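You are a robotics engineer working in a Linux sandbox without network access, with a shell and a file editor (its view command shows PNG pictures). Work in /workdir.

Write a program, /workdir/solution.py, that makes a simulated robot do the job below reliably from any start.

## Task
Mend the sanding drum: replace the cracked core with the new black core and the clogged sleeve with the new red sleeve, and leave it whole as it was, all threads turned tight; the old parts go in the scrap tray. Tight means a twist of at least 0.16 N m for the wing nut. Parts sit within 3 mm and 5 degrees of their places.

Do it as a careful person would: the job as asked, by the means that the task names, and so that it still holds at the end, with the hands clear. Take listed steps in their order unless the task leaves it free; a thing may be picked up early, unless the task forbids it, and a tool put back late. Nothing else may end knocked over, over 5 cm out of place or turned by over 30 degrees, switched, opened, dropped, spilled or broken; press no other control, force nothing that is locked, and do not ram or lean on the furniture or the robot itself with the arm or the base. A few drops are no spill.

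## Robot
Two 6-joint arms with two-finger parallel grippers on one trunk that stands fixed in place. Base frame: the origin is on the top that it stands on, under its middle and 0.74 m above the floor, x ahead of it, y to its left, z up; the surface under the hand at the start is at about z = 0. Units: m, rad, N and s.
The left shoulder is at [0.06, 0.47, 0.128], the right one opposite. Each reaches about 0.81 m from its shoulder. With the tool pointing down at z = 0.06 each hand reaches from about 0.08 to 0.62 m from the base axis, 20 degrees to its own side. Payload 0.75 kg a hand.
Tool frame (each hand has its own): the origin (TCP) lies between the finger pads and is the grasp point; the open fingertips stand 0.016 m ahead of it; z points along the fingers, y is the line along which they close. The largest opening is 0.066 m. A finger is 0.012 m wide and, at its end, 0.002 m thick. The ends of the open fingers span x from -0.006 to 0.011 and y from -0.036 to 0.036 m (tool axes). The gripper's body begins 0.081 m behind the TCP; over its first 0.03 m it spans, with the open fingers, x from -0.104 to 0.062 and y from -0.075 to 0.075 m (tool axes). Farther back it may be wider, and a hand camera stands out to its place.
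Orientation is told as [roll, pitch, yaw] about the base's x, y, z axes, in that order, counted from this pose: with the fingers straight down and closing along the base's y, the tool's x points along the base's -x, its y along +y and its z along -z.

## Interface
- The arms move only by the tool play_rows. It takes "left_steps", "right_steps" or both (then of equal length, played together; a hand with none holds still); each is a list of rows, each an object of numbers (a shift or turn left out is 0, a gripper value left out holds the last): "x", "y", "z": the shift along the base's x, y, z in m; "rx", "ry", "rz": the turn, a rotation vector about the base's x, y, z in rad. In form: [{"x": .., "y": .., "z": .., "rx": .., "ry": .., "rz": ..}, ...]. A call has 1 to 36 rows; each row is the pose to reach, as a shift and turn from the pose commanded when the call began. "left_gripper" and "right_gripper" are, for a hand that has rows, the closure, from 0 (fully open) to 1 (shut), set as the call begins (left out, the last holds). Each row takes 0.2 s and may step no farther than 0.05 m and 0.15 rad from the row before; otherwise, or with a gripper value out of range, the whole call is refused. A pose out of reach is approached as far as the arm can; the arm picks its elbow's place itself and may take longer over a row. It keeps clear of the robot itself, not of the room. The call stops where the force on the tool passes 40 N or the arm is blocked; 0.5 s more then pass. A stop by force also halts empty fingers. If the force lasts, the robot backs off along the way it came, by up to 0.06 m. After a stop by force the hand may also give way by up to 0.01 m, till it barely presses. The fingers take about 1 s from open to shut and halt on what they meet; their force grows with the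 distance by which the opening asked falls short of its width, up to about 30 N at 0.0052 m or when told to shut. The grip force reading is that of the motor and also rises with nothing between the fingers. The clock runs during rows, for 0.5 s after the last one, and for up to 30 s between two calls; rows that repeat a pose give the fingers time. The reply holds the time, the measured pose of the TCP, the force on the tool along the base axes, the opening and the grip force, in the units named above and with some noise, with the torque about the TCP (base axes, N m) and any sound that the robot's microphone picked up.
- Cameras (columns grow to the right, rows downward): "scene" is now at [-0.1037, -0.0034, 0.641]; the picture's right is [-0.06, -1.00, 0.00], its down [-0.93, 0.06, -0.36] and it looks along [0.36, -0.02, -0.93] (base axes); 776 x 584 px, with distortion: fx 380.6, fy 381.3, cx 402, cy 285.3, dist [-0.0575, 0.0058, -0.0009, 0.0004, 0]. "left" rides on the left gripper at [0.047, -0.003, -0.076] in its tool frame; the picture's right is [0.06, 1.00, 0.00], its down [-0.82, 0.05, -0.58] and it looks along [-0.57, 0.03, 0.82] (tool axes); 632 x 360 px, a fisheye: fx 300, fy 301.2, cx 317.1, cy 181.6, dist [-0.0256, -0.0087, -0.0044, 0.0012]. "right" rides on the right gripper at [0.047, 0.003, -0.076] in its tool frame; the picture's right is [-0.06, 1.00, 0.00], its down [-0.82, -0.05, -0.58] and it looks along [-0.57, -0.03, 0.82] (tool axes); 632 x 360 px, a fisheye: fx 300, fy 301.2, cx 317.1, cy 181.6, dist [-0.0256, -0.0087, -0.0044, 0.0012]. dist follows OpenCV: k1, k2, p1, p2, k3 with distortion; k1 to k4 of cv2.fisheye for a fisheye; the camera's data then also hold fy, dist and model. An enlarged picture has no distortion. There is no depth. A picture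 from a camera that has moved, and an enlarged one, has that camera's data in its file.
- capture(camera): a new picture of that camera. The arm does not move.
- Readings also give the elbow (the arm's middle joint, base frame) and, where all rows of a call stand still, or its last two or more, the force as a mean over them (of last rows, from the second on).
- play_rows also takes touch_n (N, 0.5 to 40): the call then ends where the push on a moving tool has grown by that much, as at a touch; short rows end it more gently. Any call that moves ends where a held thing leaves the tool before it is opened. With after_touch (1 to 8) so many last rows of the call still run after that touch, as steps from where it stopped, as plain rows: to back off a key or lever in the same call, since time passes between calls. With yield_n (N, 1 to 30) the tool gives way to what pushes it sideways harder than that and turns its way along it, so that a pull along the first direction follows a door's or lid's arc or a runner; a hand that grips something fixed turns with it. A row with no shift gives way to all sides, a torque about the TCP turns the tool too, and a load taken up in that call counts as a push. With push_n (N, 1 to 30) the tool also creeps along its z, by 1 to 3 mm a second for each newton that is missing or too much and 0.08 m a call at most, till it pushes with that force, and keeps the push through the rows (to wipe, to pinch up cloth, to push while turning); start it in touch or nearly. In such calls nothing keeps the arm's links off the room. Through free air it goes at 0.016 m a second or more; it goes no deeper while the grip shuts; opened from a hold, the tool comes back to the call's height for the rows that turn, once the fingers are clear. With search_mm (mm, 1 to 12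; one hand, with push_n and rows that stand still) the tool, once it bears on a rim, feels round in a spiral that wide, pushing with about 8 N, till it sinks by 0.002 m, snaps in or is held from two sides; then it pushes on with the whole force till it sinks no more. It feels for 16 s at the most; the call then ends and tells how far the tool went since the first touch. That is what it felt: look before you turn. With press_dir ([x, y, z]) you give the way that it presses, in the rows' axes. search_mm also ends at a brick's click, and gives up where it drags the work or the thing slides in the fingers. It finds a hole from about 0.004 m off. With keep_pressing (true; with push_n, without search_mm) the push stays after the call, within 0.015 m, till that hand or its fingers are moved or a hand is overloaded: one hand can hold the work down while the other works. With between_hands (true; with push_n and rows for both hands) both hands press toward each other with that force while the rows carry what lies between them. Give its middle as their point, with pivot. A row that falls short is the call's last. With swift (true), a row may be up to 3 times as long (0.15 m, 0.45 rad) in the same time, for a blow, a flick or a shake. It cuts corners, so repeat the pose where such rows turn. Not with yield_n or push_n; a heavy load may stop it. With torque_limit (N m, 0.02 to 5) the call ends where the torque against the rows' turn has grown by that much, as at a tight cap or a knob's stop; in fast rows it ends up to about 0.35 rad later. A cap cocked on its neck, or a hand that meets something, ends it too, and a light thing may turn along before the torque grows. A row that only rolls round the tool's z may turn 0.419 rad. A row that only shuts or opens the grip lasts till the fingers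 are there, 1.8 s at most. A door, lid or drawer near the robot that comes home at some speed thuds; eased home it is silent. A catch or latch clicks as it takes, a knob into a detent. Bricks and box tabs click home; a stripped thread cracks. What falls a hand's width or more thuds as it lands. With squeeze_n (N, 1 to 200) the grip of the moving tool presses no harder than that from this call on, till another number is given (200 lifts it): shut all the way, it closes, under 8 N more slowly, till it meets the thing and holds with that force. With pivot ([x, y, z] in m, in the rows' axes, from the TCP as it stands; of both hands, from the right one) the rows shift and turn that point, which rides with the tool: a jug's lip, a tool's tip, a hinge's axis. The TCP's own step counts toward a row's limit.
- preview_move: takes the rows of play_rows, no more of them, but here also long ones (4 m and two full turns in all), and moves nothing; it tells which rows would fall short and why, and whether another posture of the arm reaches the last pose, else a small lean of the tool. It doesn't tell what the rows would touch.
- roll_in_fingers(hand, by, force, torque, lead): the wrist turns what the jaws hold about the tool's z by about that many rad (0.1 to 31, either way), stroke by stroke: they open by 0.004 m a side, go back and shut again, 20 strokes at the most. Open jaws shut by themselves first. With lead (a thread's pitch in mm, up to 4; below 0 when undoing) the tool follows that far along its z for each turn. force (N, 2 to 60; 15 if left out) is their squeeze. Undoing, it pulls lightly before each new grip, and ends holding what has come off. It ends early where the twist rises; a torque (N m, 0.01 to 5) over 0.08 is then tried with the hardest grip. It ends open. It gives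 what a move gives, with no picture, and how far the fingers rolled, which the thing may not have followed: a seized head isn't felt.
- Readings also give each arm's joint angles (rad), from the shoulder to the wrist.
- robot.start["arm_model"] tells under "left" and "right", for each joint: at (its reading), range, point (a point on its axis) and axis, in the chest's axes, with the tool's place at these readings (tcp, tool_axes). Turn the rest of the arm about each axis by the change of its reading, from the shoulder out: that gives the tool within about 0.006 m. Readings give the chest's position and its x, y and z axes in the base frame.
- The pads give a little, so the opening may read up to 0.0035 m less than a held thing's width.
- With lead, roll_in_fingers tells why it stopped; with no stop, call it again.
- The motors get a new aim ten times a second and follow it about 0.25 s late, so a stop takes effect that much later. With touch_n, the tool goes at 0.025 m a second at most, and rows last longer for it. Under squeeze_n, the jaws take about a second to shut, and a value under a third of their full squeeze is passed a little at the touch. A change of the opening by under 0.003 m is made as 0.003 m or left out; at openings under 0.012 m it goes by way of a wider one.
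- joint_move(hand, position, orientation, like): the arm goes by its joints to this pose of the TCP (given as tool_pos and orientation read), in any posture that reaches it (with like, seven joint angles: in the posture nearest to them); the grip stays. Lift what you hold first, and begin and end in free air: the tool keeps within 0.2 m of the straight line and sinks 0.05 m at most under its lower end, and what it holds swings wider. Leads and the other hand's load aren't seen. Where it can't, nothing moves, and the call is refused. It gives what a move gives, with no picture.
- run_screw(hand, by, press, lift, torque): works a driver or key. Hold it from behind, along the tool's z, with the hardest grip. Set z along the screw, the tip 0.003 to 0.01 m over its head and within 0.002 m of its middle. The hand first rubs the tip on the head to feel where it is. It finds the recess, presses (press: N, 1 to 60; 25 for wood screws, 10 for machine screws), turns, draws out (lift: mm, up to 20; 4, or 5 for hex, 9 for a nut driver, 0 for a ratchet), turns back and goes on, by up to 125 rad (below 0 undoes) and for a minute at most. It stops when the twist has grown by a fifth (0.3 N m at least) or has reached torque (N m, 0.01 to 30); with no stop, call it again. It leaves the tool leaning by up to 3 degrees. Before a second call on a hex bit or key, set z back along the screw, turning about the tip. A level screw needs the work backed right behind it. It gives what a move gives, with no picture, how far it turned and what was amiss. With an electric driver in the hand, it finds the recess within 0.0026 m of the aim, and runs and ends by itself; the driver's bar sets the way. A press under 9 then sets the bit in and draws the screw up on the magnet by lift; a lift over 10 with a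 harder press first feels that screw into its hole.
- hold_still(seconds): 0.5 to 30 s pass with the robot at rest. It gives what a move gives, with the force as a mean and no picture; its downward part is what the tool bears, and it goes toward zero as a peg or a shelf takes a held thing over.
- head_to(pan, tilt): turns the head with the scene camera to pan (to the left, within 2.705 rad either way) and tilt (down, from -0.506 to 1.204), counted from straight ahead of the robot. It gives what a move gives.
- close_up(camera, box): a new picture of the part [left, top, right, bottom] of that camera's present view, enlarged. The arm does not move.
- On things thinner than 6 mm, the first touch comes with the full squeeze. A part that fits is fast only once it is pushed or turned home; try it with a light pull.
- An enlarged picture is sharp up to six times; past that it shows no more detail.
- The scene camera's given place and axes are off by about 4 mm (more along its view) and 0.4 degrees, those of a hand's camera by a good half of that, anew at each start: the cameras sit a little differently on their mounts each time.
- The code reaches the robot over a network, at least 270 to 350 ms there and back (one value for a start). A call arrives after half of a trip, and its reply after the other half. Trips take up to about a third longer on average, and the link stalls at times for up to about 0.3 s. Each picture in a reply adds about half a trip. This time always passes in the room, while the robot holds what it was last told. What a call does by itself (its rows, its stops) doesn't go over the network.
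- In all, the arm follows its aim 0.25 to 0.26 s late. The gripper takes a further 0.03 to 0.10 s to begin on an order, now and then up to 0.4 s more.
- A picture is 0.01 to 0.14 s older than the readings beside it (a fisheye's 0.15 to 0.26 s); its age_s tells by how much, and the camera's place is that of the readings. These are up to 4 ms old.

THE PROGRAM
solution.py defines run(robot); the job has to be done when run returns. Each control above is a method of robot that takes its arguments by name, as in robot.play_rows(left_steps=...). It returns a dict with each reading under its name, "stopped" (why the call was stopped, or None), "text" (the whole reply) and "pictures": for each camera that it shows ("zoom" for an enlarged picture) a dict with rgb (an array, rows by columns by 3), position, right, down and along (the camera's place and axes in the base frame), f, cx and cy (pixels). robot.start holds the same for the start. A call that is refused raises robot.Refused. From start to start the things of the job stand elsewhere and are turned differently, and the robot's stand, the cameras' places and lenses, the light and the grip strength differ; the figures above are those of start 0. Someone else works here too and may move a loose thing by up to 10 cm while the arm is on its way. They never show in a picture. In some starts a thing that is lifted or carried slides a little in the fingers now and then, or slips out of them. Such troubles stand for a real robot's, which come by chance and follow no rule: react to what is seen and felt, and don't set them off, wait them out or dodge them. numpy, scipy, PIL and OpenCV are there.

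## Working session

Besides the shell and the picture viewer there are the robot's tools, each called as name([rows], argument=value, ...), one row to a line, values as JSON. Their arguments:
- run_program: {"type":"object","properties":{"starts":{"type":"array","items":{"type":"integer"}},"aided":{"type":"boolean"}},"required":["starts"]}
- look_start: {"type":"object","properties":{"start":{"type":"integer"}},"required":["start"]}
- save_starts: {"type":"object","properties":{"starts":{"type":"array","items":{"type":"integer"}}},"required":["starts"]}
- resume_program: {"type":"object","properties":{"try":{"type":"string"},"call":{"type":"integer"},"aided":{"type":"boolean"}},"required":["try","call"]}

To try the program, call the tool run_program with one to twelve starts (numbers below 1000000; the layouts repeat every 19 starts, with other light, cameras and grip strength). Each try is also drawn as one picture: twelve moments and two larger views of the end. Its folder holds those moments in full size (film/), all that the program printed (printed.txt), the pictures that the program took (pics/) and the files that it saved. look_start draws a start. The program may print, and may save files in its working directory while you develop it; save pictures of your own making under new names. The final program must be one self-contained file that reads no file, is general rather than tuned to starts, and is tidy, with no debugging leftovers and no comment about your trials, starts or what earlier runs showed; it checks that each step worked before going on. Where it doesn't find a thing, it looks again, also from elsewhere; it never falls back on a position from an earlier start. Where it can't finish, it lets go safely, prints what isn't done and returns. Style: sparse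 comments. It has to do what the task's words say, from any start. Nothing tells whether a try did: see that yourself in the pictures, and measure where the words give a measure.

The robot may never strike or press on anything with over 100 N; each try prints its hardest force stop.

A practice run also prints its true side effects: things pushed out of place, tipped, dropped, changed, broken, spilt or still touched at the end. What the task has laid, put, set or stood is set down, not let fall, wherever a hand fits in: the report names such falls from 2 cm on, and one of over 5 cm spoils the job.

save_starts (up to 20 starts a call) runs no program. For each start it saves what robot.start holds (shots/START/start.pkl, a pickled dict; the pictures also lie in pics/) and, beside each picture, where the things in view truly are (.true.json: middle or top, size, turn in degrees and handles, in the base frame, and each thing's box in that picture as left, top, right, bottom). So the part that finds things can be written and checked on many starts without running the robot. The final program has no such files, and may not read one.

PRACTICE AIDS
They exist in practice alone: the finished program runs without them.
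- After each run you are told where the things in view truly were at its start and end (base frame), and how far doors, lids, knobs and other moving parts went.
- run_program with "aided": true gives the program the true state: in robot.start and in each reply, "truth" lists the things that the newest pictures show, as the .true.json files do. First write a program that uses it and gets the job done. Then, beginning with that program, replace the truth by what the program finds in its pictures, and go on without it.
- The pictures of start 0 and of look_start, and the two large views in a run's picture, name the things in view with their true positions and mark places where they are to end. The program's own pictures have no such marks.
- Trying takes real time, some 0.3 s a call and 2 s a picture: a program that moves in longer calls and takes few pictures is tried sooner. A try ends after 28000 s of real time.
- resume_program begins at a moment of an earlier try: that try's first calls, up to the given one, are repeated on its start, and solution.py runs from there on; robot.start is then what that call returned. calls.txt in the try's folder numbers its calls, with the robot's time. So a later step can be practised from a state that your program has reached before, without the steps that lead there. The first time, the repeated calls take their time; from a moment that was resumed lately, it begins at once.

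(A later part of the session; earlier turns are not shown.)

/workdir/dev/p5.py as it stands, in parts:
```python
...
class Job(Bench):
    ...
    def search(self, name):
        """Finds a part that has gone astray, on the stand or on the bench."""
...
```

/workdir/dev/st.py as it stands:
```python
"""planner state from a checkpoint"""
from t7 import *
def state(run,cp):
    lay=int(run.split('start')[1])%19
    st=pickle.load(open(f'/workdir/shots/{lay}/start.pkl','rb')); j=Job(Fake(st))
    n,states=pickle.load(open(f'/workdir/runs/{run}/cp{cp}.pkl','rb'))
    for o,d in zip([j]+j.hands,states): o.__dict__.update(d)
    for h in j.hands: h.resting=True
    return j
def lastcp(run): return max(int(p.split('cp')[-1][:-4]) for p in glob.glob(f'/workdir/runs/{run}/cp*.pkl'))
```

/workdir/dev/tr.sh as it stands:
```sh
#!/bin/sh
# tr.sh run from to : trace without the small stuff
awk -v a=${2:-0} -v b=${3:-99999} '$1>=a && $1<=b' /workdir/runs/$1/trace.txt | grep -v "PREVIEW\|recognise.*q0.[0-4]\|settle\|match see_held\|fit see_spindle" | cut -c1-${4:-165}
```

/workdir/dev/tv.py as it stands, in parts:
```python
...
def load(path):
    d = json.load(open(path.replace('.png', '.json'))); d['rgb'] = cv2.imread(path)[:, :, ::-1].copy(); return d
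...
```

run_program(starts=[129,121,117,122,123,126,133,136], aided=true)

```text
start 129: the program ran to its end; ended at 1009 s after 498 calls; force stops 0; side effects: none; picture: runs/048_start129/film.png
truly, at the start (base frame, m): guide wheel middle [0.2, 0.09, 0.068], turned -90.0 degrees; black core middle [0.085, 0.151, 0.025], turned -11.0 degrees; red sleeve middle [0.102, 0.263, 0.025], turned 56.0 degrees; clamp washer middle [0.2, 0.09, 0.13], turned -90.0 degrees; wing nut middle [0.2, 0.09, 0.149], turned -90.0 degrees; clogged sleeve middle [0.2, 0.09, 0.099], turned -90.0 degrees; scrap tray top [0.141, -0.205, 0.004], turned -115.0 degrees; leaflet middle [0.461, 0.185, 0.133], turned -74.0 degrees; scrap tray middle [0.141, -0.205, 0.018], turned -115.0 degrees
truly, at the end (base frame, m): guide wheel middle [0.2, 0.09, 0.068], turned -89.0 degrees; black core middle [0.2, 0.09, 0.099], turned -59.0 degrees; red sleeve middle [0.2, 0.09, 0.099], turned 64.0 degrees; clamp washer middle [0.2, 0.09, 0.13], turned -108.0 degrees; wing nut middle [0.2, 0.09, 0.149], turned 25.0 degrees; cracked core middle [0.123, -0.241, 0.029], turned -94.0 degrees; clogged sleeve middle [0.16, -0.174, 0.029], turned -97.0 degrees; scrap tray top [0.142, -0.207, 0.004], turned -118.0 degrees; oil can middle [0.53, 0.62, 0.093], turned -60.0 degrees; leaflet middle [0.461, 0.185, 0.133], turned -74.0 degrees; scrap tray middle [0.142, -0.207, 0.018], turned -118.0 degrees
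DROP black core [400 -95  23] y58.0 t90
Trying again: the black core has left the fingers.
DROP washer [ 85 -58   6] y-69.0 t0
Trying again: the washer has left the fingers.
mended 498 1005s

start 121: the program ran to its end; ended at 833 s after 414 calls; force stops 0; side effects: none; picture: runs/048_start121/film.png
truly, at the start (base frame, m): guide wheel middle [0.25, 0.09, 0.068], turned -90.0 degrees; black core middle [0.321, 0.333, 0.025], turned -32.0 degrees; red sleeve middle [0.227, 0.25, 0.025], turned -161.0 degrees; clamp washer middle [0.25, 0.09, 0.13], turned -90.0 degrees; wing nut middle [0.25, 0.09, 0.149], turned -90.0 degrees; cracked core middle [0.25, 0.09, 0.099], turned -90.0 degrees; clogged sleeve middle [0.25, 0.09, 0.099], turned -90.0 degrees; scrap tray top [0.114, -0.188, 0.004], turned -118.0 degrees; leaflet middle [0.533, 0.208, 0.133], turned -80.0 degrees; oil can middle [0.58, 0.62, 0.093], turned -60.0 degrees
truly, at the end (base frame, m): guide wheel middle [0.25, 0.09, 0.068], turned -92.0 degrees; black core middle [0.25, 0.09, 0.099], turned -71.0 degrees; red sleeve middle [0.25, 0.09, 0.099], turned -166.0 degrees; clamp washer middle [0.25, 0.09, 0.13], turned -10.0 degrees; wing nut middle [0.25, 0.09, 0.149], turned 30.0 degrees; cracked core middle [0.096, -0.221, 0.029], turned -98.0 degrees; clogged sleeve middle [0.133, -0.149, 0.029], turned -99.0 degrees; scrap tray top [0.114, -0.183, 0.004], turned -118.0 degrees; leaflet middle [0.533, 0.208, 0.133], turned -80.0 degrees; oil can middle [0.58, 0.62, 0.093], turned -60.0 degrees
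DROP washer [426  92   6] y51.0 t180
Trying again: the washer has left the fingers.
mended 414 829s

start 117: the program ran to its end; ended at 1043 s after 519 calls; force stops 0; side effects: none; picture: runs/048_start117/film.png
truly, at the start (base frame, m): guide wheel middle [0.15, 0.09, 0.068], turned -90.0 degrees; black core middle [0.201, 0.234, 0.025], turned -144.0 degrees; red sleeve middle [0.046, 0.127, 0.025], turned 147.0 degrees; clamp washer middle [0.15, 0.09, 0.13], turned -90.0 degrees; wing nut middle [0.15, 0.09, 0.149], turned -90.0 degrees; clogged sleeve middle [0.15, 0.09, 0.099], turned -90.0 degrees; scrap tray top [0.186, -0.256, 0.004], turned -60.0 degrees; leaflet middle [0.434, 0.216, 0.133], turned -84.0 degrees; oil can middle [0.48, 0.62, 0.093], turned -60.0 degrees; scrap tray middle [0.186, -0.256, 0.018], turned -60.0 degrees
truly, at the end (base frame, m): guide wheel middle [0.15, 0.09, 0.068], turned -88.0 degrees; black core middle [0.15, 0.09, 0.099], turned 165.0 degrees; red sleeve middle [0.15, 0.09, 0.099], turned 137.0 degrees; clamp washer middle [0.15, 0.09, 0.13], turned -17.0 degrees; wing nut middle [0.15, 0.09, 0.149], turned -168.0 degrees; cracked core middle [0.203, -0.289, 0.026], turned 43.0 degrees; clogged sleeve middle [0.172, -0.225, 0.029], turned -106.0 degrees; scrap tray top [0.186, -0.256, 0.004], turned -60.0 degrees; oil can middle [0.48, 0.62, 0.093], turned -60.0 degrees; leaflet middle [0.434, 0.216, 0.133], turned -84.0 degrees; scrap tray middle [0.186, -0.256, 0.018], turned -60.0 degrees
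Trying again: the washer has left the fingers.
DROP cracked core [ 66 283  23] y-99.0 t90
Trying again: the cracked core has left the fingers.
DROP washer [298 258   6] y-110.0 t180
Trying again: the washer has left the fingers.
mended 519 1038s

start 122: the program ran to its end; ended at 743 s after 379 calls; force stops 0; side effects: none; picture: runs/048_start122/film.png
truly, at the start (base frame, m): guide wheel middle [0.3, -0.06, 0.068], turned -90.0 degrees; black core middle [0.135, 0.053, 0.025], turned -164.0 degrees; red sleeve middle [0.277, 0.086, 0.025], turned 94.0 degrees; clamp washer middle [0.3, -0.06, 0.13], turned -90.0 degrees; wing nut middle [0.3, -0.06, 0.149], turned -90.0 degrees; clogged sleeve middle [0.3, -0.06, 0.099], turned -90.0 degrees; scrap tray top [0.356, -0.344, 0.004], turned -118.0 degrees; leaflet middle [0.542, 0.044, 0.133], turned -89.0 degrees; scrap tray middle [0.356, -0.344, 0.018], turned -118.0 degrees
truly, at the end (base frame, m): guide wheel middle [0.3, -0.06, 0.068], turned -90.0 degrees; black core middle [0.3, -0.06, 0.099], turned 119.0 degrees; red sleeve middle [0.301, -0.06, 0.099], turned 88.0 degrees; clamp washer middle [0.3, -0.059, 0.13], turned -39.0 degrees; wing nut middle [0.3, -0.06, 0.149], turned -28.0 degrees; cracked core middle [0.341, -0.375, 0.029], turned -89.0 degrees; clogged sleeve middle [0.375, -0.316, 0.029], turned -94.0 degrees; scrap tray top [0.357, -0.344, 0.004], turned -118.0 degrees; scrap tray middle [0.357, -0.344, 0.018], turned -118.0 degrees; oil can middle [0.63, 0.47, 0.093], turned -60.0 degrees
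DROP washer [419 173   6] y31.0 t180
Trying again: the washer has left the fingers.
DROP black core [300 -60  99] y119.0 t0
Trying again: the black core has left the fingers.
mended 377 739s

start 123: the program ran to its end; ended at 904 s after 433 calls; force stops 0; side effects: none; picture: runs/048_start123/film.png
truly, at the start (base frame, m): guide wheel middle [0.25, 0.04, 0.068], turned -90.0 degrees; black core middle [0.131, -0.012, 0.025], turned 65.0 degrees; red sleeve middle [0.299, 0.209, 0.025], turned -87.0 degrees; clamp washer middle [0.25, 0.04, 0.13], turned -90.0 degrees; wing nut middle [0.25, 0.04, 0.149], turned -90.0 degrees; clogged sleeve middle [0.25, 0.04, 0.099], turned -90.0 degrees; scrap tray top [0.224, -0.226, 0.004], turned -85.0 degrees; scrap tray middle [0.224, -0.226, 0.018], turned -85.0 degrees; leaflet middle [0.5, 0.057, 0.133], turned -84.0 degrees
truly, at the end (base frame, m): guide wheel middle [0.25, 0.04, 0.068], turned -89.0 degrees; black core middle [0.25, 0.04, 0.099], turned 12.0 degrees; red sleeve middle [0.251, 0.039, 0.099], turned -106.0 degrees; clamp washer middle [0.25, 0.04, 0.13], turned -82.0 degrees; wing nut middle [0.25, 0.04, 0.149], turned 26.0 degrees; cracked core middle [0.225, -0.28, 0.029], turned -84.0 degrees; clogged sleeve middle [0.224, -0.207, 0.029], turned -60.0 degrees; scrap tray top [0.226, -0.24, 0.004], turned -90.0 degrees; scrap tray middle [0.226, -0.24, 0.018], turned -90.0 degrees; oil can middle [0.58, 0.57, 0.093], turned -60.0 degrees
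DROP washer [ 260 -117    6] y-62.0 t0
Trying again: the washer has left the fingers.
DROP cracked core [240  42 176] y-92.0 t15
Trying again: the cracked core has left the fingers.
mended 433 900s

start 126: the program ran to its end; ended at 1101 s after 541 calls; force stops 0; side effects: none; picture: runs/048_start126/film.png
truly, at the start (base frame, m): guide wheel middle [0.3, 0.04, 0.068], turned -90.0 degrees; black core middle [0.194, 0.11, 0.025], turned 25.0 degrees; red sleeve middle [0.363, 0.178, 0.025], turned 21.0 degrees; clamp washer middle [0.3, 0.04, 0.13], turned -90.0 degrees; wing nut middle [0.3, 0.04, 0.149], turned -90.0 degrees; clogged sleeve middle [0.3, 0.04, 0.099], turned -90.0 degrees; scrap tray top [0.257, -0.167, 0.004], turned -86.0 degrees; leaflet middle [0.548, 0.064, 0.133], turned -85.0 degrees; scrap tray middle [0.257, -0.167, 0.018], turned -86.0 degrees
truly, at the end (base frame, m): guide wheel middle [0.301, 0.04, 0.068], turned -90.0 degrees; black core middle [0.3, 0.041, 0.099], turned -120.0 degrees; red sleeve middle [0.3, 0.041, 0.099], turned 3.0 degrees; clamp washer middle [0.3, 0.04, 0.13], turned -71.0 degrees; wing nut middle [0.3, 0.04, 0.149], turned 32.0 degrees; cracked core middle [0.255, -0.233, 0.029], turned -63.0 degrees; clogged sleeve middle [0.259, -0.143, 0.039], turned -51.0 degrees; scrap tray top [0.256, -0.194, 0.004], turned -95.0 degrees; scrap tray middle [0.256, -0.194, 0.018], turned -95.0 degrees; oil can middle [0.63, 0.57, 0.093], turned -60.0 degrees
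DROP washer [347 -70   6] y-79.0 t0
Trying again: the washer has left the fingers.
Trying again: the right arm was stopped.
DROP black core [201 303  22] y-31.0 t90
Trying again: the black core has left the fingers.
Trying again: the wing nut is not where it was.
mended 541 1096s

start 133: the program ran to its end; ended at 880 s after 513 calls; force stops 0; side effects: none; picture: runs/048_start133/film.png
truly, at the start (base frame, m): guide wheel middle [0.2, -0.01, 0.068], turned -90.0 degrees; black core middle [0.18, 0.303, 0.025], turned 166.0 degrees; red sleeve middle [0.007, 0.253, 0.025], turned -158.0 degrees; clamp washer middle [0.2, -0.01, 0.13], turned -90.0 degrees; wing nut middle [0.2, -0.01, 0.149], turned -90.0 degrees; clogged sleeve middle [0.2, -0.01, 0.099], turned -90.0 degrees; scrap tray top [0.161, -0.278, 0.004], turned -99.0 degrees; scrap tray middle [0.161, -0.278, 0.018], turned -99.0 degrees; oil can middle [0.53, 0.52, 0.093], turned -60.0 degrees; leaflet middle [0.416, -0.065, 0.133], turned -84.0 degrees
truly, at the end (base frame, m): guide wheel middle [0.2, -0.01, 0.068], turned -89.0 degrees; black core middle [0.18, 0.303, 0.025], turned 166.0 degrees; red sleeve middle [0.007, 0.253, 0.025], turned -158.0 degrees; clamp washer middle [0.192, -0.129, 0.006], turned -134.0 degrees; wing nut middle [0.093, -0.091, 0.012], turned -120.0 degrees; cracked core middle [0.111, 0.153, 0.025], turned 84.0 degrees; clogged sleeve middle [0.168, -0.239, 0.029], turned -84.0 degrees; scrap tray top [0.161, -0.278, 0.004], turned -99.0 degrees; oil can middle [0.53, 0.52, 0.093], turned -60.0 degrees; scrap tray middle [0.161, -0.278, 0.018], turned -99.0 degrees
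DROP cracked core [ 37 185  25] y123.0 t180
Trying again: the cracked core has left the fingers.
TROUBLE 511 scrap the cracked core the cracked core could not be brought to its place

start 136: the program ran to its end; ended at 952 s after 474 calls; force stops 0; side effects: none; picture: runs/048_start136/film.png
truly, at the start (base frame, m): guide wheel middle [0.15, 0.09, 0.068], turned -90.0 degrees; black core middle [0.201, 0.234, 0.025], turned -144.0 degrees; red sleeve middle [0.046, 0.127, 0.025], turned 147.0 degrees; clamp washer middle [0.15, 0.09, 0.13], turned -90.0 degrees; wing nut middle [0.15, 0.09, 0.149], turned -90.0 degrees; clogged sleeve middle [0.15, 0.09, 0.099], turned -90.0 degrees; scrap tray top [0.186, -0.256, 0.004], turned -60.0 degrees; leaflet middle [0.434, 0.216, 0.133], turned -84.0 degrees; oil can middle [0.48, 0.62, 0.093], turned -60.0 degrees; scrap tray middle [0.186, -0.256, 0.018], turned -60.0 degrees
truly, at the end (base frame, m): guide wheel middle [0.15, 0.09, 0.068], turned -91.0 degrees; black core middle [0.15, 0.09, 0.099], turned -25.0 degrees; red sleeve middle [0.151, 0.089, 0.099], turned 134.0 degrees; clamp washer middle [0.15, 0.09, 0.13], turned -40.0 degrees; wing nut middle [0.15, 0.09, 0.149], turned -163.0 degrees; cracked core middle [0.206, -0.288, 0.029], turned -80.0 degrees; clogged sleeve middle [0.173, -0.223, 0.029], turned -106.0 degrees; scrap tray top [0.186, -0.255, 0.004], turned -60.0 degrees; oil can middle [0.48, 0.62, 0.093], turned -60.0 degrees; leaflet middle [0.434, 0.216, 0.133], turned -84.0 degrees; scrap tray middle [0.186, -0.255, 0.018], turned -60.0 degrees
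DROP black core [140  90 176] y-157.0 t16
Trying again: the black core has left the fingers.
DROP washer [ 185 -100    6] y-65.0 t0
Trying again: the washer has left the fingers.
mended 474 948s
```

```bash
cd /workdir/dev; ./tr.sh 048_start133 165 330 | grep -v "match see_part\|see_held\|  see_part" | cut -c1-170 | head -60; echo; ./tr.sh 048_start126 120 290 | grep -v "match see_part\|  see_part" | cut -c1-190 | head -70
```

```text
168 338s DROP cracked core r3.1 cracked core [ 37 185  25] y123.0 t180
168 338s MISHAP carry Mishap('the cracked core has left the fingers') ['carry:1352', '<genexpr>:1352', 'transfer:1331', 'hanging:1501']
169 340s STEP carry cracked core tray
169 340s STEP search cracked core
173 344s     match see_stand q0.88 [198.7 -10.1   0.7] r[ 0.1 -0.2  0.6] d [-0.3  1.  -0.6]
173 344s     match see_stand q0.28 [199.1  -9.9  -0.4] r[ 2.6 -1.3  1. ] d [ 0.1  1.2 -1.7]
173 344s   see_stand r [198.3 -10.3   0.6] r[0.  0.  0.6] off [ -4.   5.  -2. -11.  29. -71.] nut z145.8 yaw -42 n0 
177 350s     recognise spotted q0.96 [ 185.8 -126.7   17. ] r[-36.7   9.2 146.9] at [ 161 -115    0]
179 358s     recognise see_part q0.67 [ 195.2 -124.9   -4.5] r[  34.1   10.7 -132.4] at [ 179 -123    0]
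179 358s MISHAP see_part Mishap('the cracked core is not where it was') ['see_part:1189']
180 358s     recognise spotted q1.00 [ 39.7 186.   -7.9] r[-0.   0.   0.4] at [ 37 183   0]
184 371s   search [ 35.1 185.8  -0.4] r[0.  0.  0.4] foot [ 35 186   0] cracked core [ 37 185  25] y123.0 t180
194 371s   plan ('cracked core', 'tray', 0.003) -> NONE
196 371s   plan ('cracked core', 'bench', 0.003) -> left yaw -1.40 tilt 0.00 end 0.00
208 404s   pick l [ 34.3 189.5 171.2] r[  0.2   0.2 -80. ] F[-0.1 -0.7 -5.9] w0.0429 cracked core [ 36 188 196] y123.0 t180
216 416s   release l [109.6 150.1  -1.4] r[  1.3   1.5 -94.1] F[ 0.2 -0.3  3.4] w0.0429 cracked core [111 149  26] y109.0 t180
235 436s   plan ('cracked core', 'tray', 0.003) -> NONE
237 436s   plan ('cracked core', 'bench', 0.003) -> left yaw -1.41 tilt 0.00 end 0.00
249 467s   pick l [109.3 149.5 170. ] r[  0.1  -0.2 -80.2] F[ 0.5 -2.2 -5.4] w0.0422 cracked core [110 149 196] y109.0 t180
257 478s   release l [109.3 150.   -1.3] r[  1.4   1.4 -80.5] F[-0.9 -0.4  3.7] w0.0422 cracked core [110 149  26] y109.0 t180
276 498s   plan ('cracked core', 'tray', 0.003) -> NONE
278 498s   plan ('cracked core', 'bench', 0.003) -> left yaw -1.66 tilt 0.00 end 0.00
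291 531s   pick l [109.5 152.4 171.7] r[  0.1   0.1 -94.6] F[-0.1 -2.1 -5.5] w0.0429 cracked core [111 151 197] y110.0 t180
299 542s   release l [109.7 150.4  -1.5] r[  1.9   2.1 -94.1] F[ 0.8 -0.2  3. ] w0.0429 cracked core [112 149  26] y110.0 t180
317 562s   plan ('cracked core', 'tray', 0.003) -> NONE
319 562s   plan ('cracked core', 'bench', 0.003) -> left yaw -1.40 tilt 0.00 end 0.00

122 271s DROP washer r3.7 washer [347 -70   6] y-79.0 t0
122 271s MISHAP carry Mishap('the washer has left the fingers') ['carry:1352', '<genexpr>:1352', 'transfer:1331', 'hanging:1501']
123 272s STEP carry washer bench
123 272s STEP search washer
125 274s     recognise spotted q0.64 [292.2  53.7 130.4] r[  22.5    5.9 -147.3] at [298  42 139]
127 277s     match see_stand q0.97 [298.4  41.9  -1.6] r[-0.1  0.2 -0.8] d [ 0.1 -0.5 -1.5]
127 277s     match see_stand q0.74 [299.2  41.8 -16.3] r[-0.   0.1 -0.8] d [  0.9  -0.7 -16.1]
127 277s   see_stand l [298.9  42.2  -1.5] r[ 0.   0.  -0.8] off [-4. -1.  7. -3. 16. 12.] nut z145.2 yaw 1 n2 
131 284s     recognise spotted q0.99 [346.7 -68.2  -3.2] r[-0.1  0.3 45.2] at [344 -67   0]
133 291s   search [346.8 -67.8   1.6] r[ 0.   0.  46.2] foot [347 -68   2] washer [347 -70   6] y-79.0 t0
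133 291s   carry washer [347 -70   6] y-79.0 t0
134 295s STEP carry clogged sleeve tray
140 299s   plan ('clogged sleeve', 'tray', 0.003) -> right yaw 1.13 tilt 0.35 end 0.35
142 310s     match see_stand q0.87 [299.7  43.5  -1.8] r[-0.   0.1  1.3] d [ 0.4  1.6 -2. ]
142 310s   see_stand r [299.5  43.2  -1.6] r[0.  0.  1.9] off [  0.  -1.  -4.  43.  -6. -27.] nut z145.2 yaw 4 n2 
151 328s   pick r [300.2  42.4 171. ] r[-0.1 -0.3 64.7] F[ -4.7 -11.8  -5.2] w0.0505 clogged sleeve [302  40 197] y-89.0 t0
154 332s   see_held r [ 253.2 -126.4   69.3] r[ 0.4 -1.1 60.2] F[0.7 0.9 3.9] w0.0505 clogged sleeve [ 252 -128   94] y-94.0 t0
154 332s     fit tray_in_place q0.57 [ 255.4 -162.4   -2.4] r[ 0.   0.  84.1] d [ 2.2 -0.3 -2.4]
164 349s   see_held r [ 260.4 -127.4   61.7] r[ 0.1 -0.7 59.8] F[0.2 1.4 3.8] w0.0503 clogged sleeve [ 258 -131  102] y-93.0 t4
164 349s     fit tray_in_place q0.65 [ 258.7 -162.5   -3.1] r[ 0.1 -0.  84.3] d [ 3.3 -0.2 -3.1]
169 358s    STOP stopped in row 5 (right hand): the held thing left the tool; the commanded pose is now the measured one
169 358s MISHAP set_down Mishap('the right arm was stopped') ['set_down:1269', 'lower:659', 'go:654']
174 367s   see_held r [  87.4 -127.8   62.1] r[ 1.4 -1.9 84.3] F[1.6 0.8 3.7] w0.0476 clogged sleeve [  86 -141  113] y-67.0 t18
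179 376s   release r [  92.9 -128.8   -0.7] r[ 1.4 -2.1 84. ] F[0.8 1.6 3.8] w0.0476 clogged sleeve [  92 -142   51] y-67.0 t19
186 390s STEP carry clogged sleeve tray
188 390s   plan ('clogged sleeve', 'tray', 0.003) -> right yaw 1.46 tilt 0.00 end 0.00
201 415s   pick r [  94.5 -128.   171.8] r[ 0.2  0.3 83.6] F[-0.6  1.3 -4.6] w0.0507 clogged sleeve [  94 -126  195] y-72.0 t0
204 419s   see_held r [ 266.5 -127.    66.5] r[ -0.3   0.5 102.2] F[-0.9  0.1  3.8] w0.0507 clogged sleeve [ 265 -129   90] y-54.0 t0
204 419s     fit tray_in_place q0.89 [ 255.8 -177.    -3.7] r[-0.1  0.1 84.8] d [ -2.9 -14.5  -3.7]
207 422s   see_held r [ 259.3 -140.6   63.2] r[-0.5  0.6 87.5] F[ 4.6  8.2 -1.4] w0.0507 clogged sleeve [ 258 -142   87] y-69.0 t0
207 422s     fit tray_in_place q0.98 [ 256.4 -177.4   -3.9] r[-0.1  0.1 84.9] d [ 0.7 -0.4 -3.9]
212 430s   release r [ 260.  -139.9    5. ] r[-0.4  0.4 87.3] F[0.3 2.3 7.3] w0.0500 clogged sleeve [ 258 -145   39] y-51.0 t44
217 438s     recognise see_part q0.77 [ 258.  -131.2   17.7] r[ 27.6  28.7 -87.6] at [ 260 -142    4]
217 438s   carry clogged sleeve [ 258 -145   39] y-51.0 t44
218 441s STEP carry cracked core tray
224 446s   plan ('cracked core', 'tray', 0.003) -> right yaw 1.13 tilt 0.35 end 0.35
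226 454s     match see_stand q0.84 [298.4  43.6   0.5] r[ 2.  -0.   1.3] d [-1.   0.3  2.2]
226 454s   see_stand r [298.4  39.2   0.4] r[0.  0.  1.9] off [ -1.   2. -10.  45.  -1. -38.] nut z145.2 yaw 4 n1 
235 472s   pick r [298.   37.9 166. ] r[-0.1  0.1 65.1] F[ -6.3 -12.3  -6.2] w0.0452 cracked core [300  38 191] y-91.0 t0
238 477s   see_held r [ 253.7 -213.6   64.7] r[-0.4  0.5 81.5] F[-0.1  0.3  3.6] w0.0452 cracked core [ 252 -216   89] y-75.0 t1
238 477s     fit tray_in_place q0.88 [ 255.5 -194.8    0.3] r[-0.1  0.  87.3] d [ -0.9 -17.3   0.3]
241 479s   see_held r [ 252.4 -232.2   63.3] r[-0.3  0.4 94.2] F[ 5.3  6.4 -2.2] w0.0452 cracked core [ 251 -236   87] y-62.0 t1
241 479s     fit tray_in_place q0.89 [ 256.2 -194.8   -1.9] r[ 0.  -0.  87.3] d [ 0.8 -0.1 -1.9]
246 488s   release r [ 256.4 -228.5    5.3] r[-0.2 -0.5 93.7] F[ 0.2 -1.8 12.3] w0.0452 cracked core [ 255 -233   29] y-63.0 t1
252 499s   carry cracked core [ 255 -233   29] y-63.0 t0
253 502s STEP carry black core stand
256 506s   plan ('black core', 'stand', 0.003) -> left yaw -1.21 tilt 0.00 end 0.00
268 532s   pick l [192.5 112.9 172. ] r[  0.1   0.1 -68.9] F[ 1.  -1.  -5.3] w0.0435 black core [194 111 198] y25.0 t0
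277 544s DROP black core r3.5 black core [201 303  22] y-31.0 t90
277 544s MISHAP carry Mishap('the black core has left the fingers') ['carry:1352', '<genexpr>:1352', 'transfer:1331', 'hanging:1501']
278 546s STEP carry black core stand
278 546s STEP search black core
282 550s     match see_stand q0.95 [299.3  41.8  -1.5] r[-0.2 -0.4 -0.8] d [ 0.4 -0.3  0. ]
282 550s     match see_stand q0.12 [298.6  42.7   0.5] r[-1.7 -2.1 -0.8] d [-0.3  0.5  1.9]
282 550s   see_stand l [298.3  42.5  -1.3] r[ 0.   0.  -0.7] off [-4. -1.  6. -3. 17. 13.] nut z145.2 yaw 1 n0 
287 557s     recognise spotted q1.00 [189.9 283.7  16.1] r[-46.5  82.   45.8] at [194 295   0]
289 566s   search [184.7 284.2  20.7] r[-45.5  81.4  45.5] foot [198 306  -2] black core [201 303  22] y-31.0 t90
289 566s   plan ('black core', 'stand', 0.003) -> NONE
```

```bash
cd /workdir/dev; python3 - <<'EOF'
import pickle
L=pickle.load(open('/workdir/runs/048_start126/log.pkl','rb'))
last=None
for n,name,kw,r in L:
    t=[(o.get('centre') or o.get('top'),o['yaw']) for o in r.get('truth',[]) if o['name']=='scrap tray']
    s=[(o.get('centre'),o['tilt']) for o in r.get('truth',[]) if o['name']=='clogged sleeve']
    if t and t[0]!=last or 154<=n<=170 or 207<=n<=214: print(n,name,t[:1],s,r.get('right_force'),r.get('right_tool_pos'),r.get('right_grip_width'))
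    if t: last=t[0]
EOF
grep PREVIEW ../runs/048_start133/trace.txt | sed -n 1,14p | cut -c1-170; python3 sf.py 3 480 048_start126:154,164,204,207,217,238
```

```text
1 joint_move [([0.257, -0.167, 0.004], -86.0)] [([0.3, 0.04, 0.099], 0)] [-1.3, -0.7, -0.9] [0.3007, -0.4702, 0.3249] 0.066
121 play_rows [([0.245, -0.215, 0.004], -97.0)] [([0.3, 0.04, 0.099], 0)] [0.2, -1.0, 0.4] [0.2954, -0.4777, 0.3222] 0.066
154 close_up [([0.245, -0.215, 0.004], -97.0)] [([0.252, -0.128, 0.094], 0)] None None None
155 play_rows [([0.245, -0.215, 0.004], -97.0)] [([0.251, -0.128, 0.081], 0)] [0.1, 1.6, 3.5] [0.2545, -0.1304, 0.0857] 0.0505
156 play_rows [([0.245, -0.215, 0.004], -97.0)] [([0.251, -0.127, 0.066], 0)] [-0.2, -0.1, 3.2] [0.2544, -0.1302, 0.0712] 0.0505
157 play_rows [([0.245, -0.215, 0.004], -97.0)] [([0.252, -0.126, 0.06], 2)] [-1.5, 0.7, 7.8] [0.2548, -0.1286, 0.0612] 0.0507
158 play_rows [([0.246, -0.214, 0.004], -97.0)] [([0.252, -0.127, 0.06], 0)] [-1.1, -0.8, 13.1] [0.256, -0.1266, 0.0495] 0.0503
159 play_rows [([0.25, -0.209, 0.013], -97.0)] [([0.256, -0.119, 0.06], 0)] [-4.8, -4.5, 26.1] [0.259, -0.1185, 0.0493] 0.0503
160 play_rows [([0.25, -0.208, 0.019], -97.0)] [([0.256, -0.116, 0.06], 0)] [-2.5, -0.4, 26.4] [0.2591, -0.1161, 0.0489] 0.0503
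161 play_rows [([0.251, -0.208, 0.004], -96.0)] [([0.255, -0.115, 0.217], 0)] [-0.1, 1.5, -4.4] [0.2618, -0.116, 0.2056] 0.0503
162 preview_move [([0.251, -0.208, 0.004], -96.0)] [([0.255, -0.115, 0.217], 0)] None None None
163 play_rows [([0.251, -0.208, 0.004], -96.0)] [([0.258, -0.131, 0.102], 4)] [0.2, 1.4, 3.8] [0.2628, -0.1321, 0.0914] 0.0503
164 close_up [([0.251, -0.208, 0.004], -96.0)] [([0.258, -0.131, 0.102], 4)] None None None
165 play_rows [([0.251, -0.208, 0.004], -96.0)] [([0.261, -0.129, 0.093], 4)] [0.3, 0.3, 3.1] [0.2649, -0.1303, 0.0823] 0.0503
166 play_rows [([0.251, -0.208, 0.004], -96.0)] [([0.261, -0.129, 0.079], 5)] [-0.2, -0.4, 3.4] [0.265, -0.1301, 0.0687] 0.0503
167 play_rows [([0.251, -0.208, 0.004], -96.0)] [([0.261, -0.128, 0.067], 4)] [-0.5, 1.7, 3.3] [0.2642, -0.1292, 0.0567] 0.0503
168 play_rows [([0.251, -0.208, 0.004], -96.0)] [([0.26, -0.13, 0.06], 2)] [0.2, -0.8, 7.0] [0.265, -0.1282, 0.048] 0.0503
169 play_rows [([0.251, -0.208, 0.004], -96.0)] [([0.259, -0.136, 0.058], 18)] [0.9, 1.3, 1.2] [0.2648, -0.1269, 0.0354] 0.0476
170 play_rows [([0.251, -0.207, 0.004], -96.0)] [([0.261, -0.133, 0.231], 20)] [0.8, 1.5, -4.7] [0.2702, -0.125, 0.2083] 0.0476
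207 close_up [([0.251, -0.207, 0.004], -96.0)] [([0.258, -0.142, 0.087], 0)] None None None
208 play_rows [([0.251, -0.207, 0.004], -96.0)] [([0.259, -0.144, 0.076], 0)] [0.2, 0.2, 2.9] [0.2636, -0.1485, 0.0845] 0.0507
209 play_rows [([0.251, -0.207, 0.004], -96.0)] [([0.258, -0.145, 0.062], 0)] [0.4, -0.4, 3.3] [0.2631, -0.1492, 0.0705] 0.0507
210 play_rows [([0.253, -0.201, 0.004], -96.0)] [([0.258, -0.146, 0.051], 21)] [-0.7, -0.7, 4.7] [0.2633, -0.1483, 0.0592] 0.0507
211 play_rows [([0.254, -0.197, 0.004], -95.0)] [([0.258, -0.146, 0.039], 44)] [-1.8, -2.0, 6.3] [0.2628, -0.1475, 0.0467] 0.0503
212 play_rows [([0.255, -0.196, 0.004], -95.0)] [([0.258, -0.145, 0.039], 44)] [0.3, 2.3, 7.3] [0.2628, -0.1453, 0.0372] 0.05
213 play_rows [([0.255, -0.196, 0.004], -95.0)] [([0.258, -0.145, 0.039], 44)] [-0.3, 1.0, 2.7] [0.2617, -0.1468, 0.0336] 0.0598
214 play_rows [([0.255, -0.196, 0.004], -95.0)] [([0.258, -0.145, 0.039], 44)] [0.7, 1.1, -6.4] [0.264, -0.1478, 0.087] 0.0598
246 play_rows [([0.256, -0.194, 0.004], -95.0)] [([0.259, -0.143, 0.039], 44)] [0.2, -1.8, 12.3] [0.2532, -0.2381, 0.0353] 0.0452
226 423s    PREVIEW left hand would fall short: row 26 (row 26: the arm can't take that pose from this posture; short by 0.007 m and 0.0 rad
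267 486s    PREVIEW left hand would fall short: row 26 (row 26: the arm can't take that pose from this posture; short by 0.008 m and 0.0 rad
349 612s    PREVIEW left hand would fall short: row 26 (row 26: the arm can't take that pose from this posture; short by 0.007 m and 0.0 rad
391 679s    PREVIEW left hand would fall short: row 26 (row 26: the arm can't take that pose from this posture; short by 0.007 m and 0.0 rad
432 743s    PREVIEW left hand would fall short: row 26 (row 26: the arm can't take that pose from this posture; short by 0.007 m and 0.0 rad
473 806s    PREVIEW left hand would fall short: row 26 (row 26: the arm can't take that pose from this posture; short by 0.007 m and 0.0 rad
```

View /tmp/a.png

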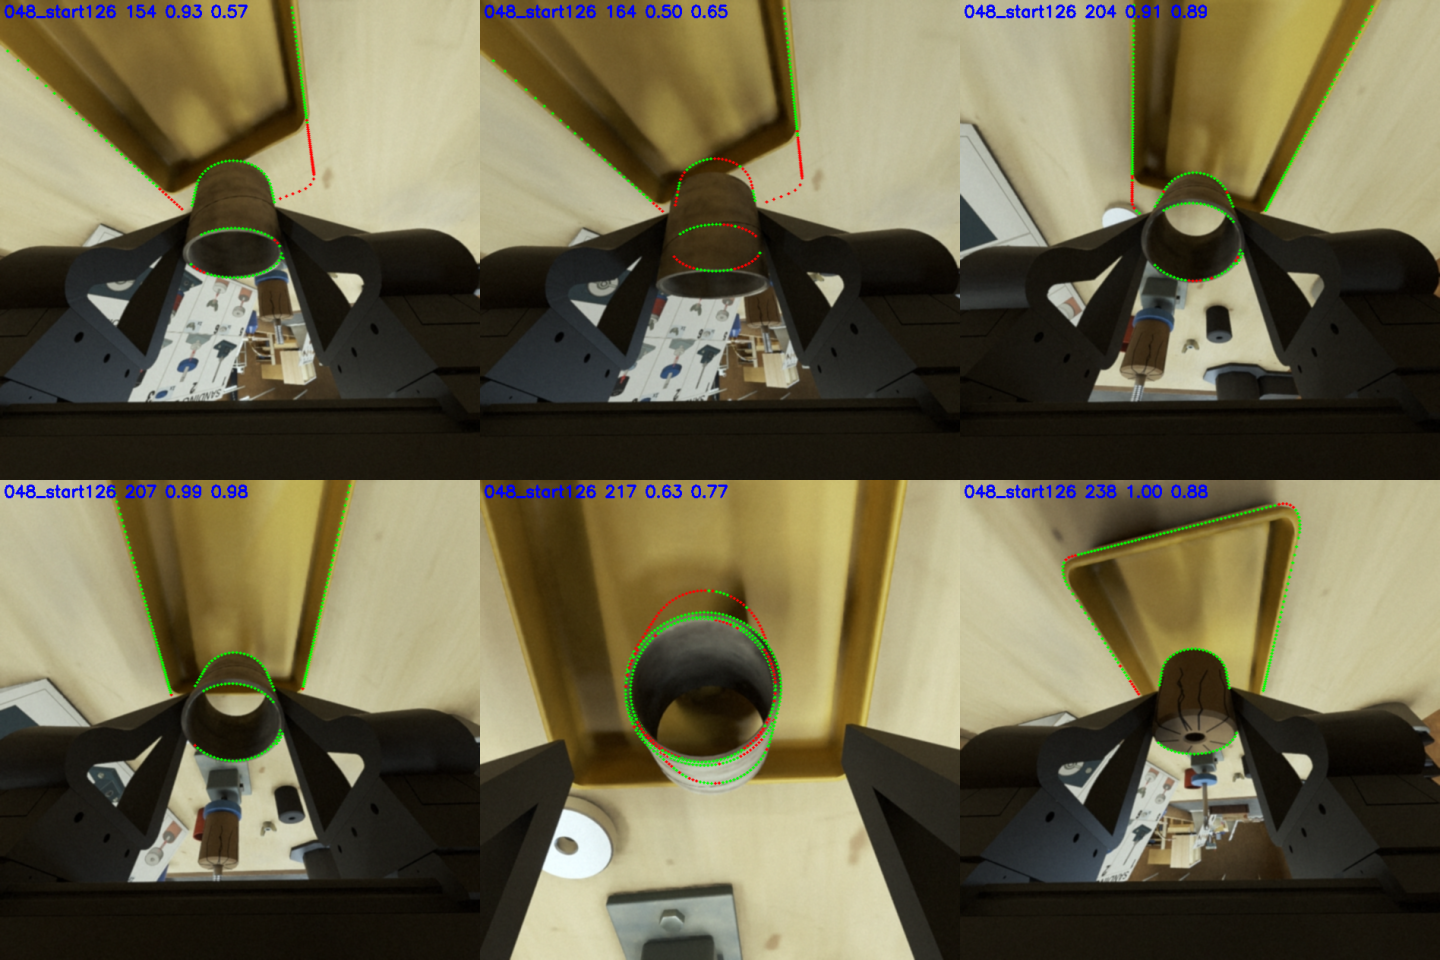

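```bash
cd /workdir/dev; cat t29.py; cat t7.py | head -40; python3 - <<'EOF'
import pickle,glob,re,numpy as np
qs=[]
for p in sorted(glob.glob('/workdir/runs/0[2-4]*/trace.txt')):
    run=p.split('/')[3]
    if int(run[:3])<23: continue
    for l in open(p):
        m=re.search(r'fit tray_in_place q(\S+) .* d \[([^\]]*)\]',l)
        if m:
            d=np.array(m[2].split(),float); qs.append(float(m[1]))
            if float(m[1])<.8 or np.hypot(*d[:2])>8: print(run,l.split()[0],m[1],d)
    try: L=pickle.load(open(p.replace('trace.txt','log.pkl'),'rb'))
    except Exception: continue
    last=None
    for n,name,kw,r in L:
        t=[np.array(o.get('top') or o.get('centre')) for o in r.get('truth',[]) if o['name']=='scrap tray']
        if t:
            if last is not None and np.hypot(*(t[0]-last)[:2])>.012: print('   TRAY JUMP',run,n,name,(t[0]-last).round(3))
            last=t[0]
print(len(qs),np.percentile(qs,[1,5,10,50]))
EOF
```

```text
"""feasibility near the stand: t29.py seed n"""
from st import *
rng=np.random.default_rng(int(sys.argv[1])); ok=0; N=int(sys.argv[2])
runs=sorted(glob.glob('/workdir/runs/041_*'))+sorted(glob.glob('/workdir/runs/042_*'))[:7]
for i in range(N):
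    run=runs[rng.integers(len(runs))].split('/')[-1]
    cps=sorted(int(p.split('cp')[-1][:-4]) for p in glob.glob(f'/workdir/runs/{run}/cp*.pkl'))
    name=['wing nut','wing nut','washer','washer','red sleeve'][rng.integers(5)]
    j=state(run,cps[3]); j.stack={'wing nut':['black core','red sleeve','washer'],'washer':['black core','red sleeve'],'red sleeve':['black core']}[name]
    for n in SPARES: j.places.pop(n,None)
    r=.014 if name=='wing nut' else .026
    while 1:
        p=rng.uniform(-.11,.11,2); o=(abs(p)-[.06,.04]).max()
        if r<o<r+.02 or (o<-.005 and (abs(p)-.027).max()>r): break
    S=j.places['stand']; w=S[:3,3]+[p[1],p[0],.008*(o<0)]
    lying=name=='wing nut' and rng.random()<.4
    j.places[name]=upright(*w,rng.uniform(0,6.28))@resting(name,*RESTS[name][int(lying)])
    t0=time.time(); pl=None
    for k,(m,t) in enumerate(product((ROOMY,TIGHT),('stand','bench'))):
        pl=j.plan(name,t,m)
        if pl: break
    ok+=bool(pl); print(run[4:],name[:4],'L' if lying else ' ',(S[:2,3]*100).round(),((w-S[:3,3])*1000).round(),(k,pl[0].side[0],round(pl[2],2)) if pl else 'NONE','%.0fs'%(time.time()-t0),flush=True)
print(ok,N)
from tv import *
class Fake:
    Refused = KeyError
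    def __init__(s,st): s.start=st
    def capture(s,camera): return s.start
    def head_to(s,**k): pass
    def preview_move(s,**k): return {'text': ''}
def job(s):
    st=pickle.load(open(f'/workdir/shots/{s}/start.pkl','rb')); j=Job(Fake(st))
    for h in j.hands: h.resting=True
    j.survey(); j.nut=upright(0,0,.136,0.3); return j
if __name__=='__main__':
  for s in map(int,sys.argv[1:]):
    t0=time.time(); j=job(s); line=''
    for name,target in (('wing nut', 'bench'), ('washer', 'bench'), ('clogged sleeve', 'tray'), ('cracked core', 'tray'),('black core', 'stand'), ('red sleeve', 'stand'), ('washer', 'stand'), ('wing nut', 'stand')):
        p=j.plan(name,target,ROOMY)
        if not p: line+=' | NO '+name; break
        h,yaw,tilt,end=p
        T=j.places['stand']@j.seated(name) if name in j.stack else j.places[name]
        if name in j.stack: j.stack.remove(name)
        else: del j.places[name]
        held=inv(gripping(name,T,yaw,tilt))@T
        spot,y2=j.plan_drop(h,name,held,target,end); P=putting(name,held,spot,y2,end)
        line+=' | %s t%.2f %.1f %.1f'%(h.side[0],tilt,wrap(yaw-h.azimuth(T[:3,3])),h.twist(P))+(' %s'%(P[:2,3]*100).round().astype(int) if target=='bench' else '')
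        if target=='stand': j.stack.append(name)
        else: j.places[name]=tidied(name,P@held)
    print(s,(j.places['stand'][:2,3]*100).round().astype(int),line,'%.0fs'%(time.time()-t0),flush=True)
023_start41 133 0.70 [ 2.9 -1.9 -0.9]
023_start43 127 1.00 [ 7.2 -3.9 -4.1]
023_start44 131 0.77 [ 4.2 -0.8 -0.7]
023_start46 134 0.72 [ 5.5 -2.  -1.5]
023_start48 133 0.73 [ 4.4  6.  -2.3]
023_start48 135 0.79 [-0.4 -0.2 -2.1]
023_start48 162 0.88 [-5.4 -7.8 -4. ]
023_start49 127 1.00 [ 8.7 -4.1 -3. ]
026_start52 143 0.70 [-1.  -2.  -1.7]
026_start54 149 0.78 [-0.1  0.3 -2.1]
026_start55 144 1.00 [-9.1  0.4 -2. ]
026_start60 162 0.98 [ 8.8  1.1 -1.4]
026_start61 144 0.87 [ 8.8 -0.4  0.8]
026_start61 147 0.96 [  2.4 -10.8  -1.1]
033_start62 146 1.00 [ 7.7 -4.  -3.8]
033_start63 181 0.74 [-1.1 -2.3 -2.2]
033_start69 167 0.66 [ 4.  -2.4  0. ]
033_start69 199 0.61 [-0.8 -6.6 -1.6]
041_start82 139 0.98 [  4.  -12.3  -1.5]
041_start82 169 0.77 [ 4.9 -3.3 -3. ]
041_start86 150 0.72 [ 6.9  2.6 -4.5]
041_start86 153 0.78 [-1.1  0.3 -2.4]
042_start104 159 0.97 [ 8.5 -4.2 -0.2]
042_start94 150 1.00 [ 7.5 -6.6 -0.2]
042_start97 153 0.93 [ 1.   8.8 -3.4]
042_start97 194 0.80 [ 1.2 -8.4 -0.1]
042_start97 197 0.70 [-0. -2. -0.]
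042_start98 179 0.77 [ 4.4 -2.6 -0.9]
046_start122 139 0.88 [ 9.1 -4.6 -2.8]
046_start123 142 0.94 [ 8.4 -6.  -1.7]
046_start124 151 0.75 [ 2.8  3.1 -2.6]
046_start124 183 0.86 [-4.6 -7.3 -3.8]
048_start122 146 0.83 [12.1 -0.5 -1.7]
048_start123 151 0.97 [  8.7 -20.6  -1.6]
   TRAY JUMP 048_start123 119 play_rows [ 0.002 -0.015  0.   ]
048_start126 154 0.57 [ 2.2 -0.3 -2.4]
048_start126 164 0.65 [ 3.3 -0.2 -3.1]
048_start126 204 0.89 [ -2.9 -14.5  -3.7]
048_start126 238 0.88 [ -0.9 -17.3   0.3]
   TRAY JUMP 048_start126 121 play_rows [-0.012 -0.048  0.   ]
200 [0.6496 0.7395 0.8    0.91  ]
```

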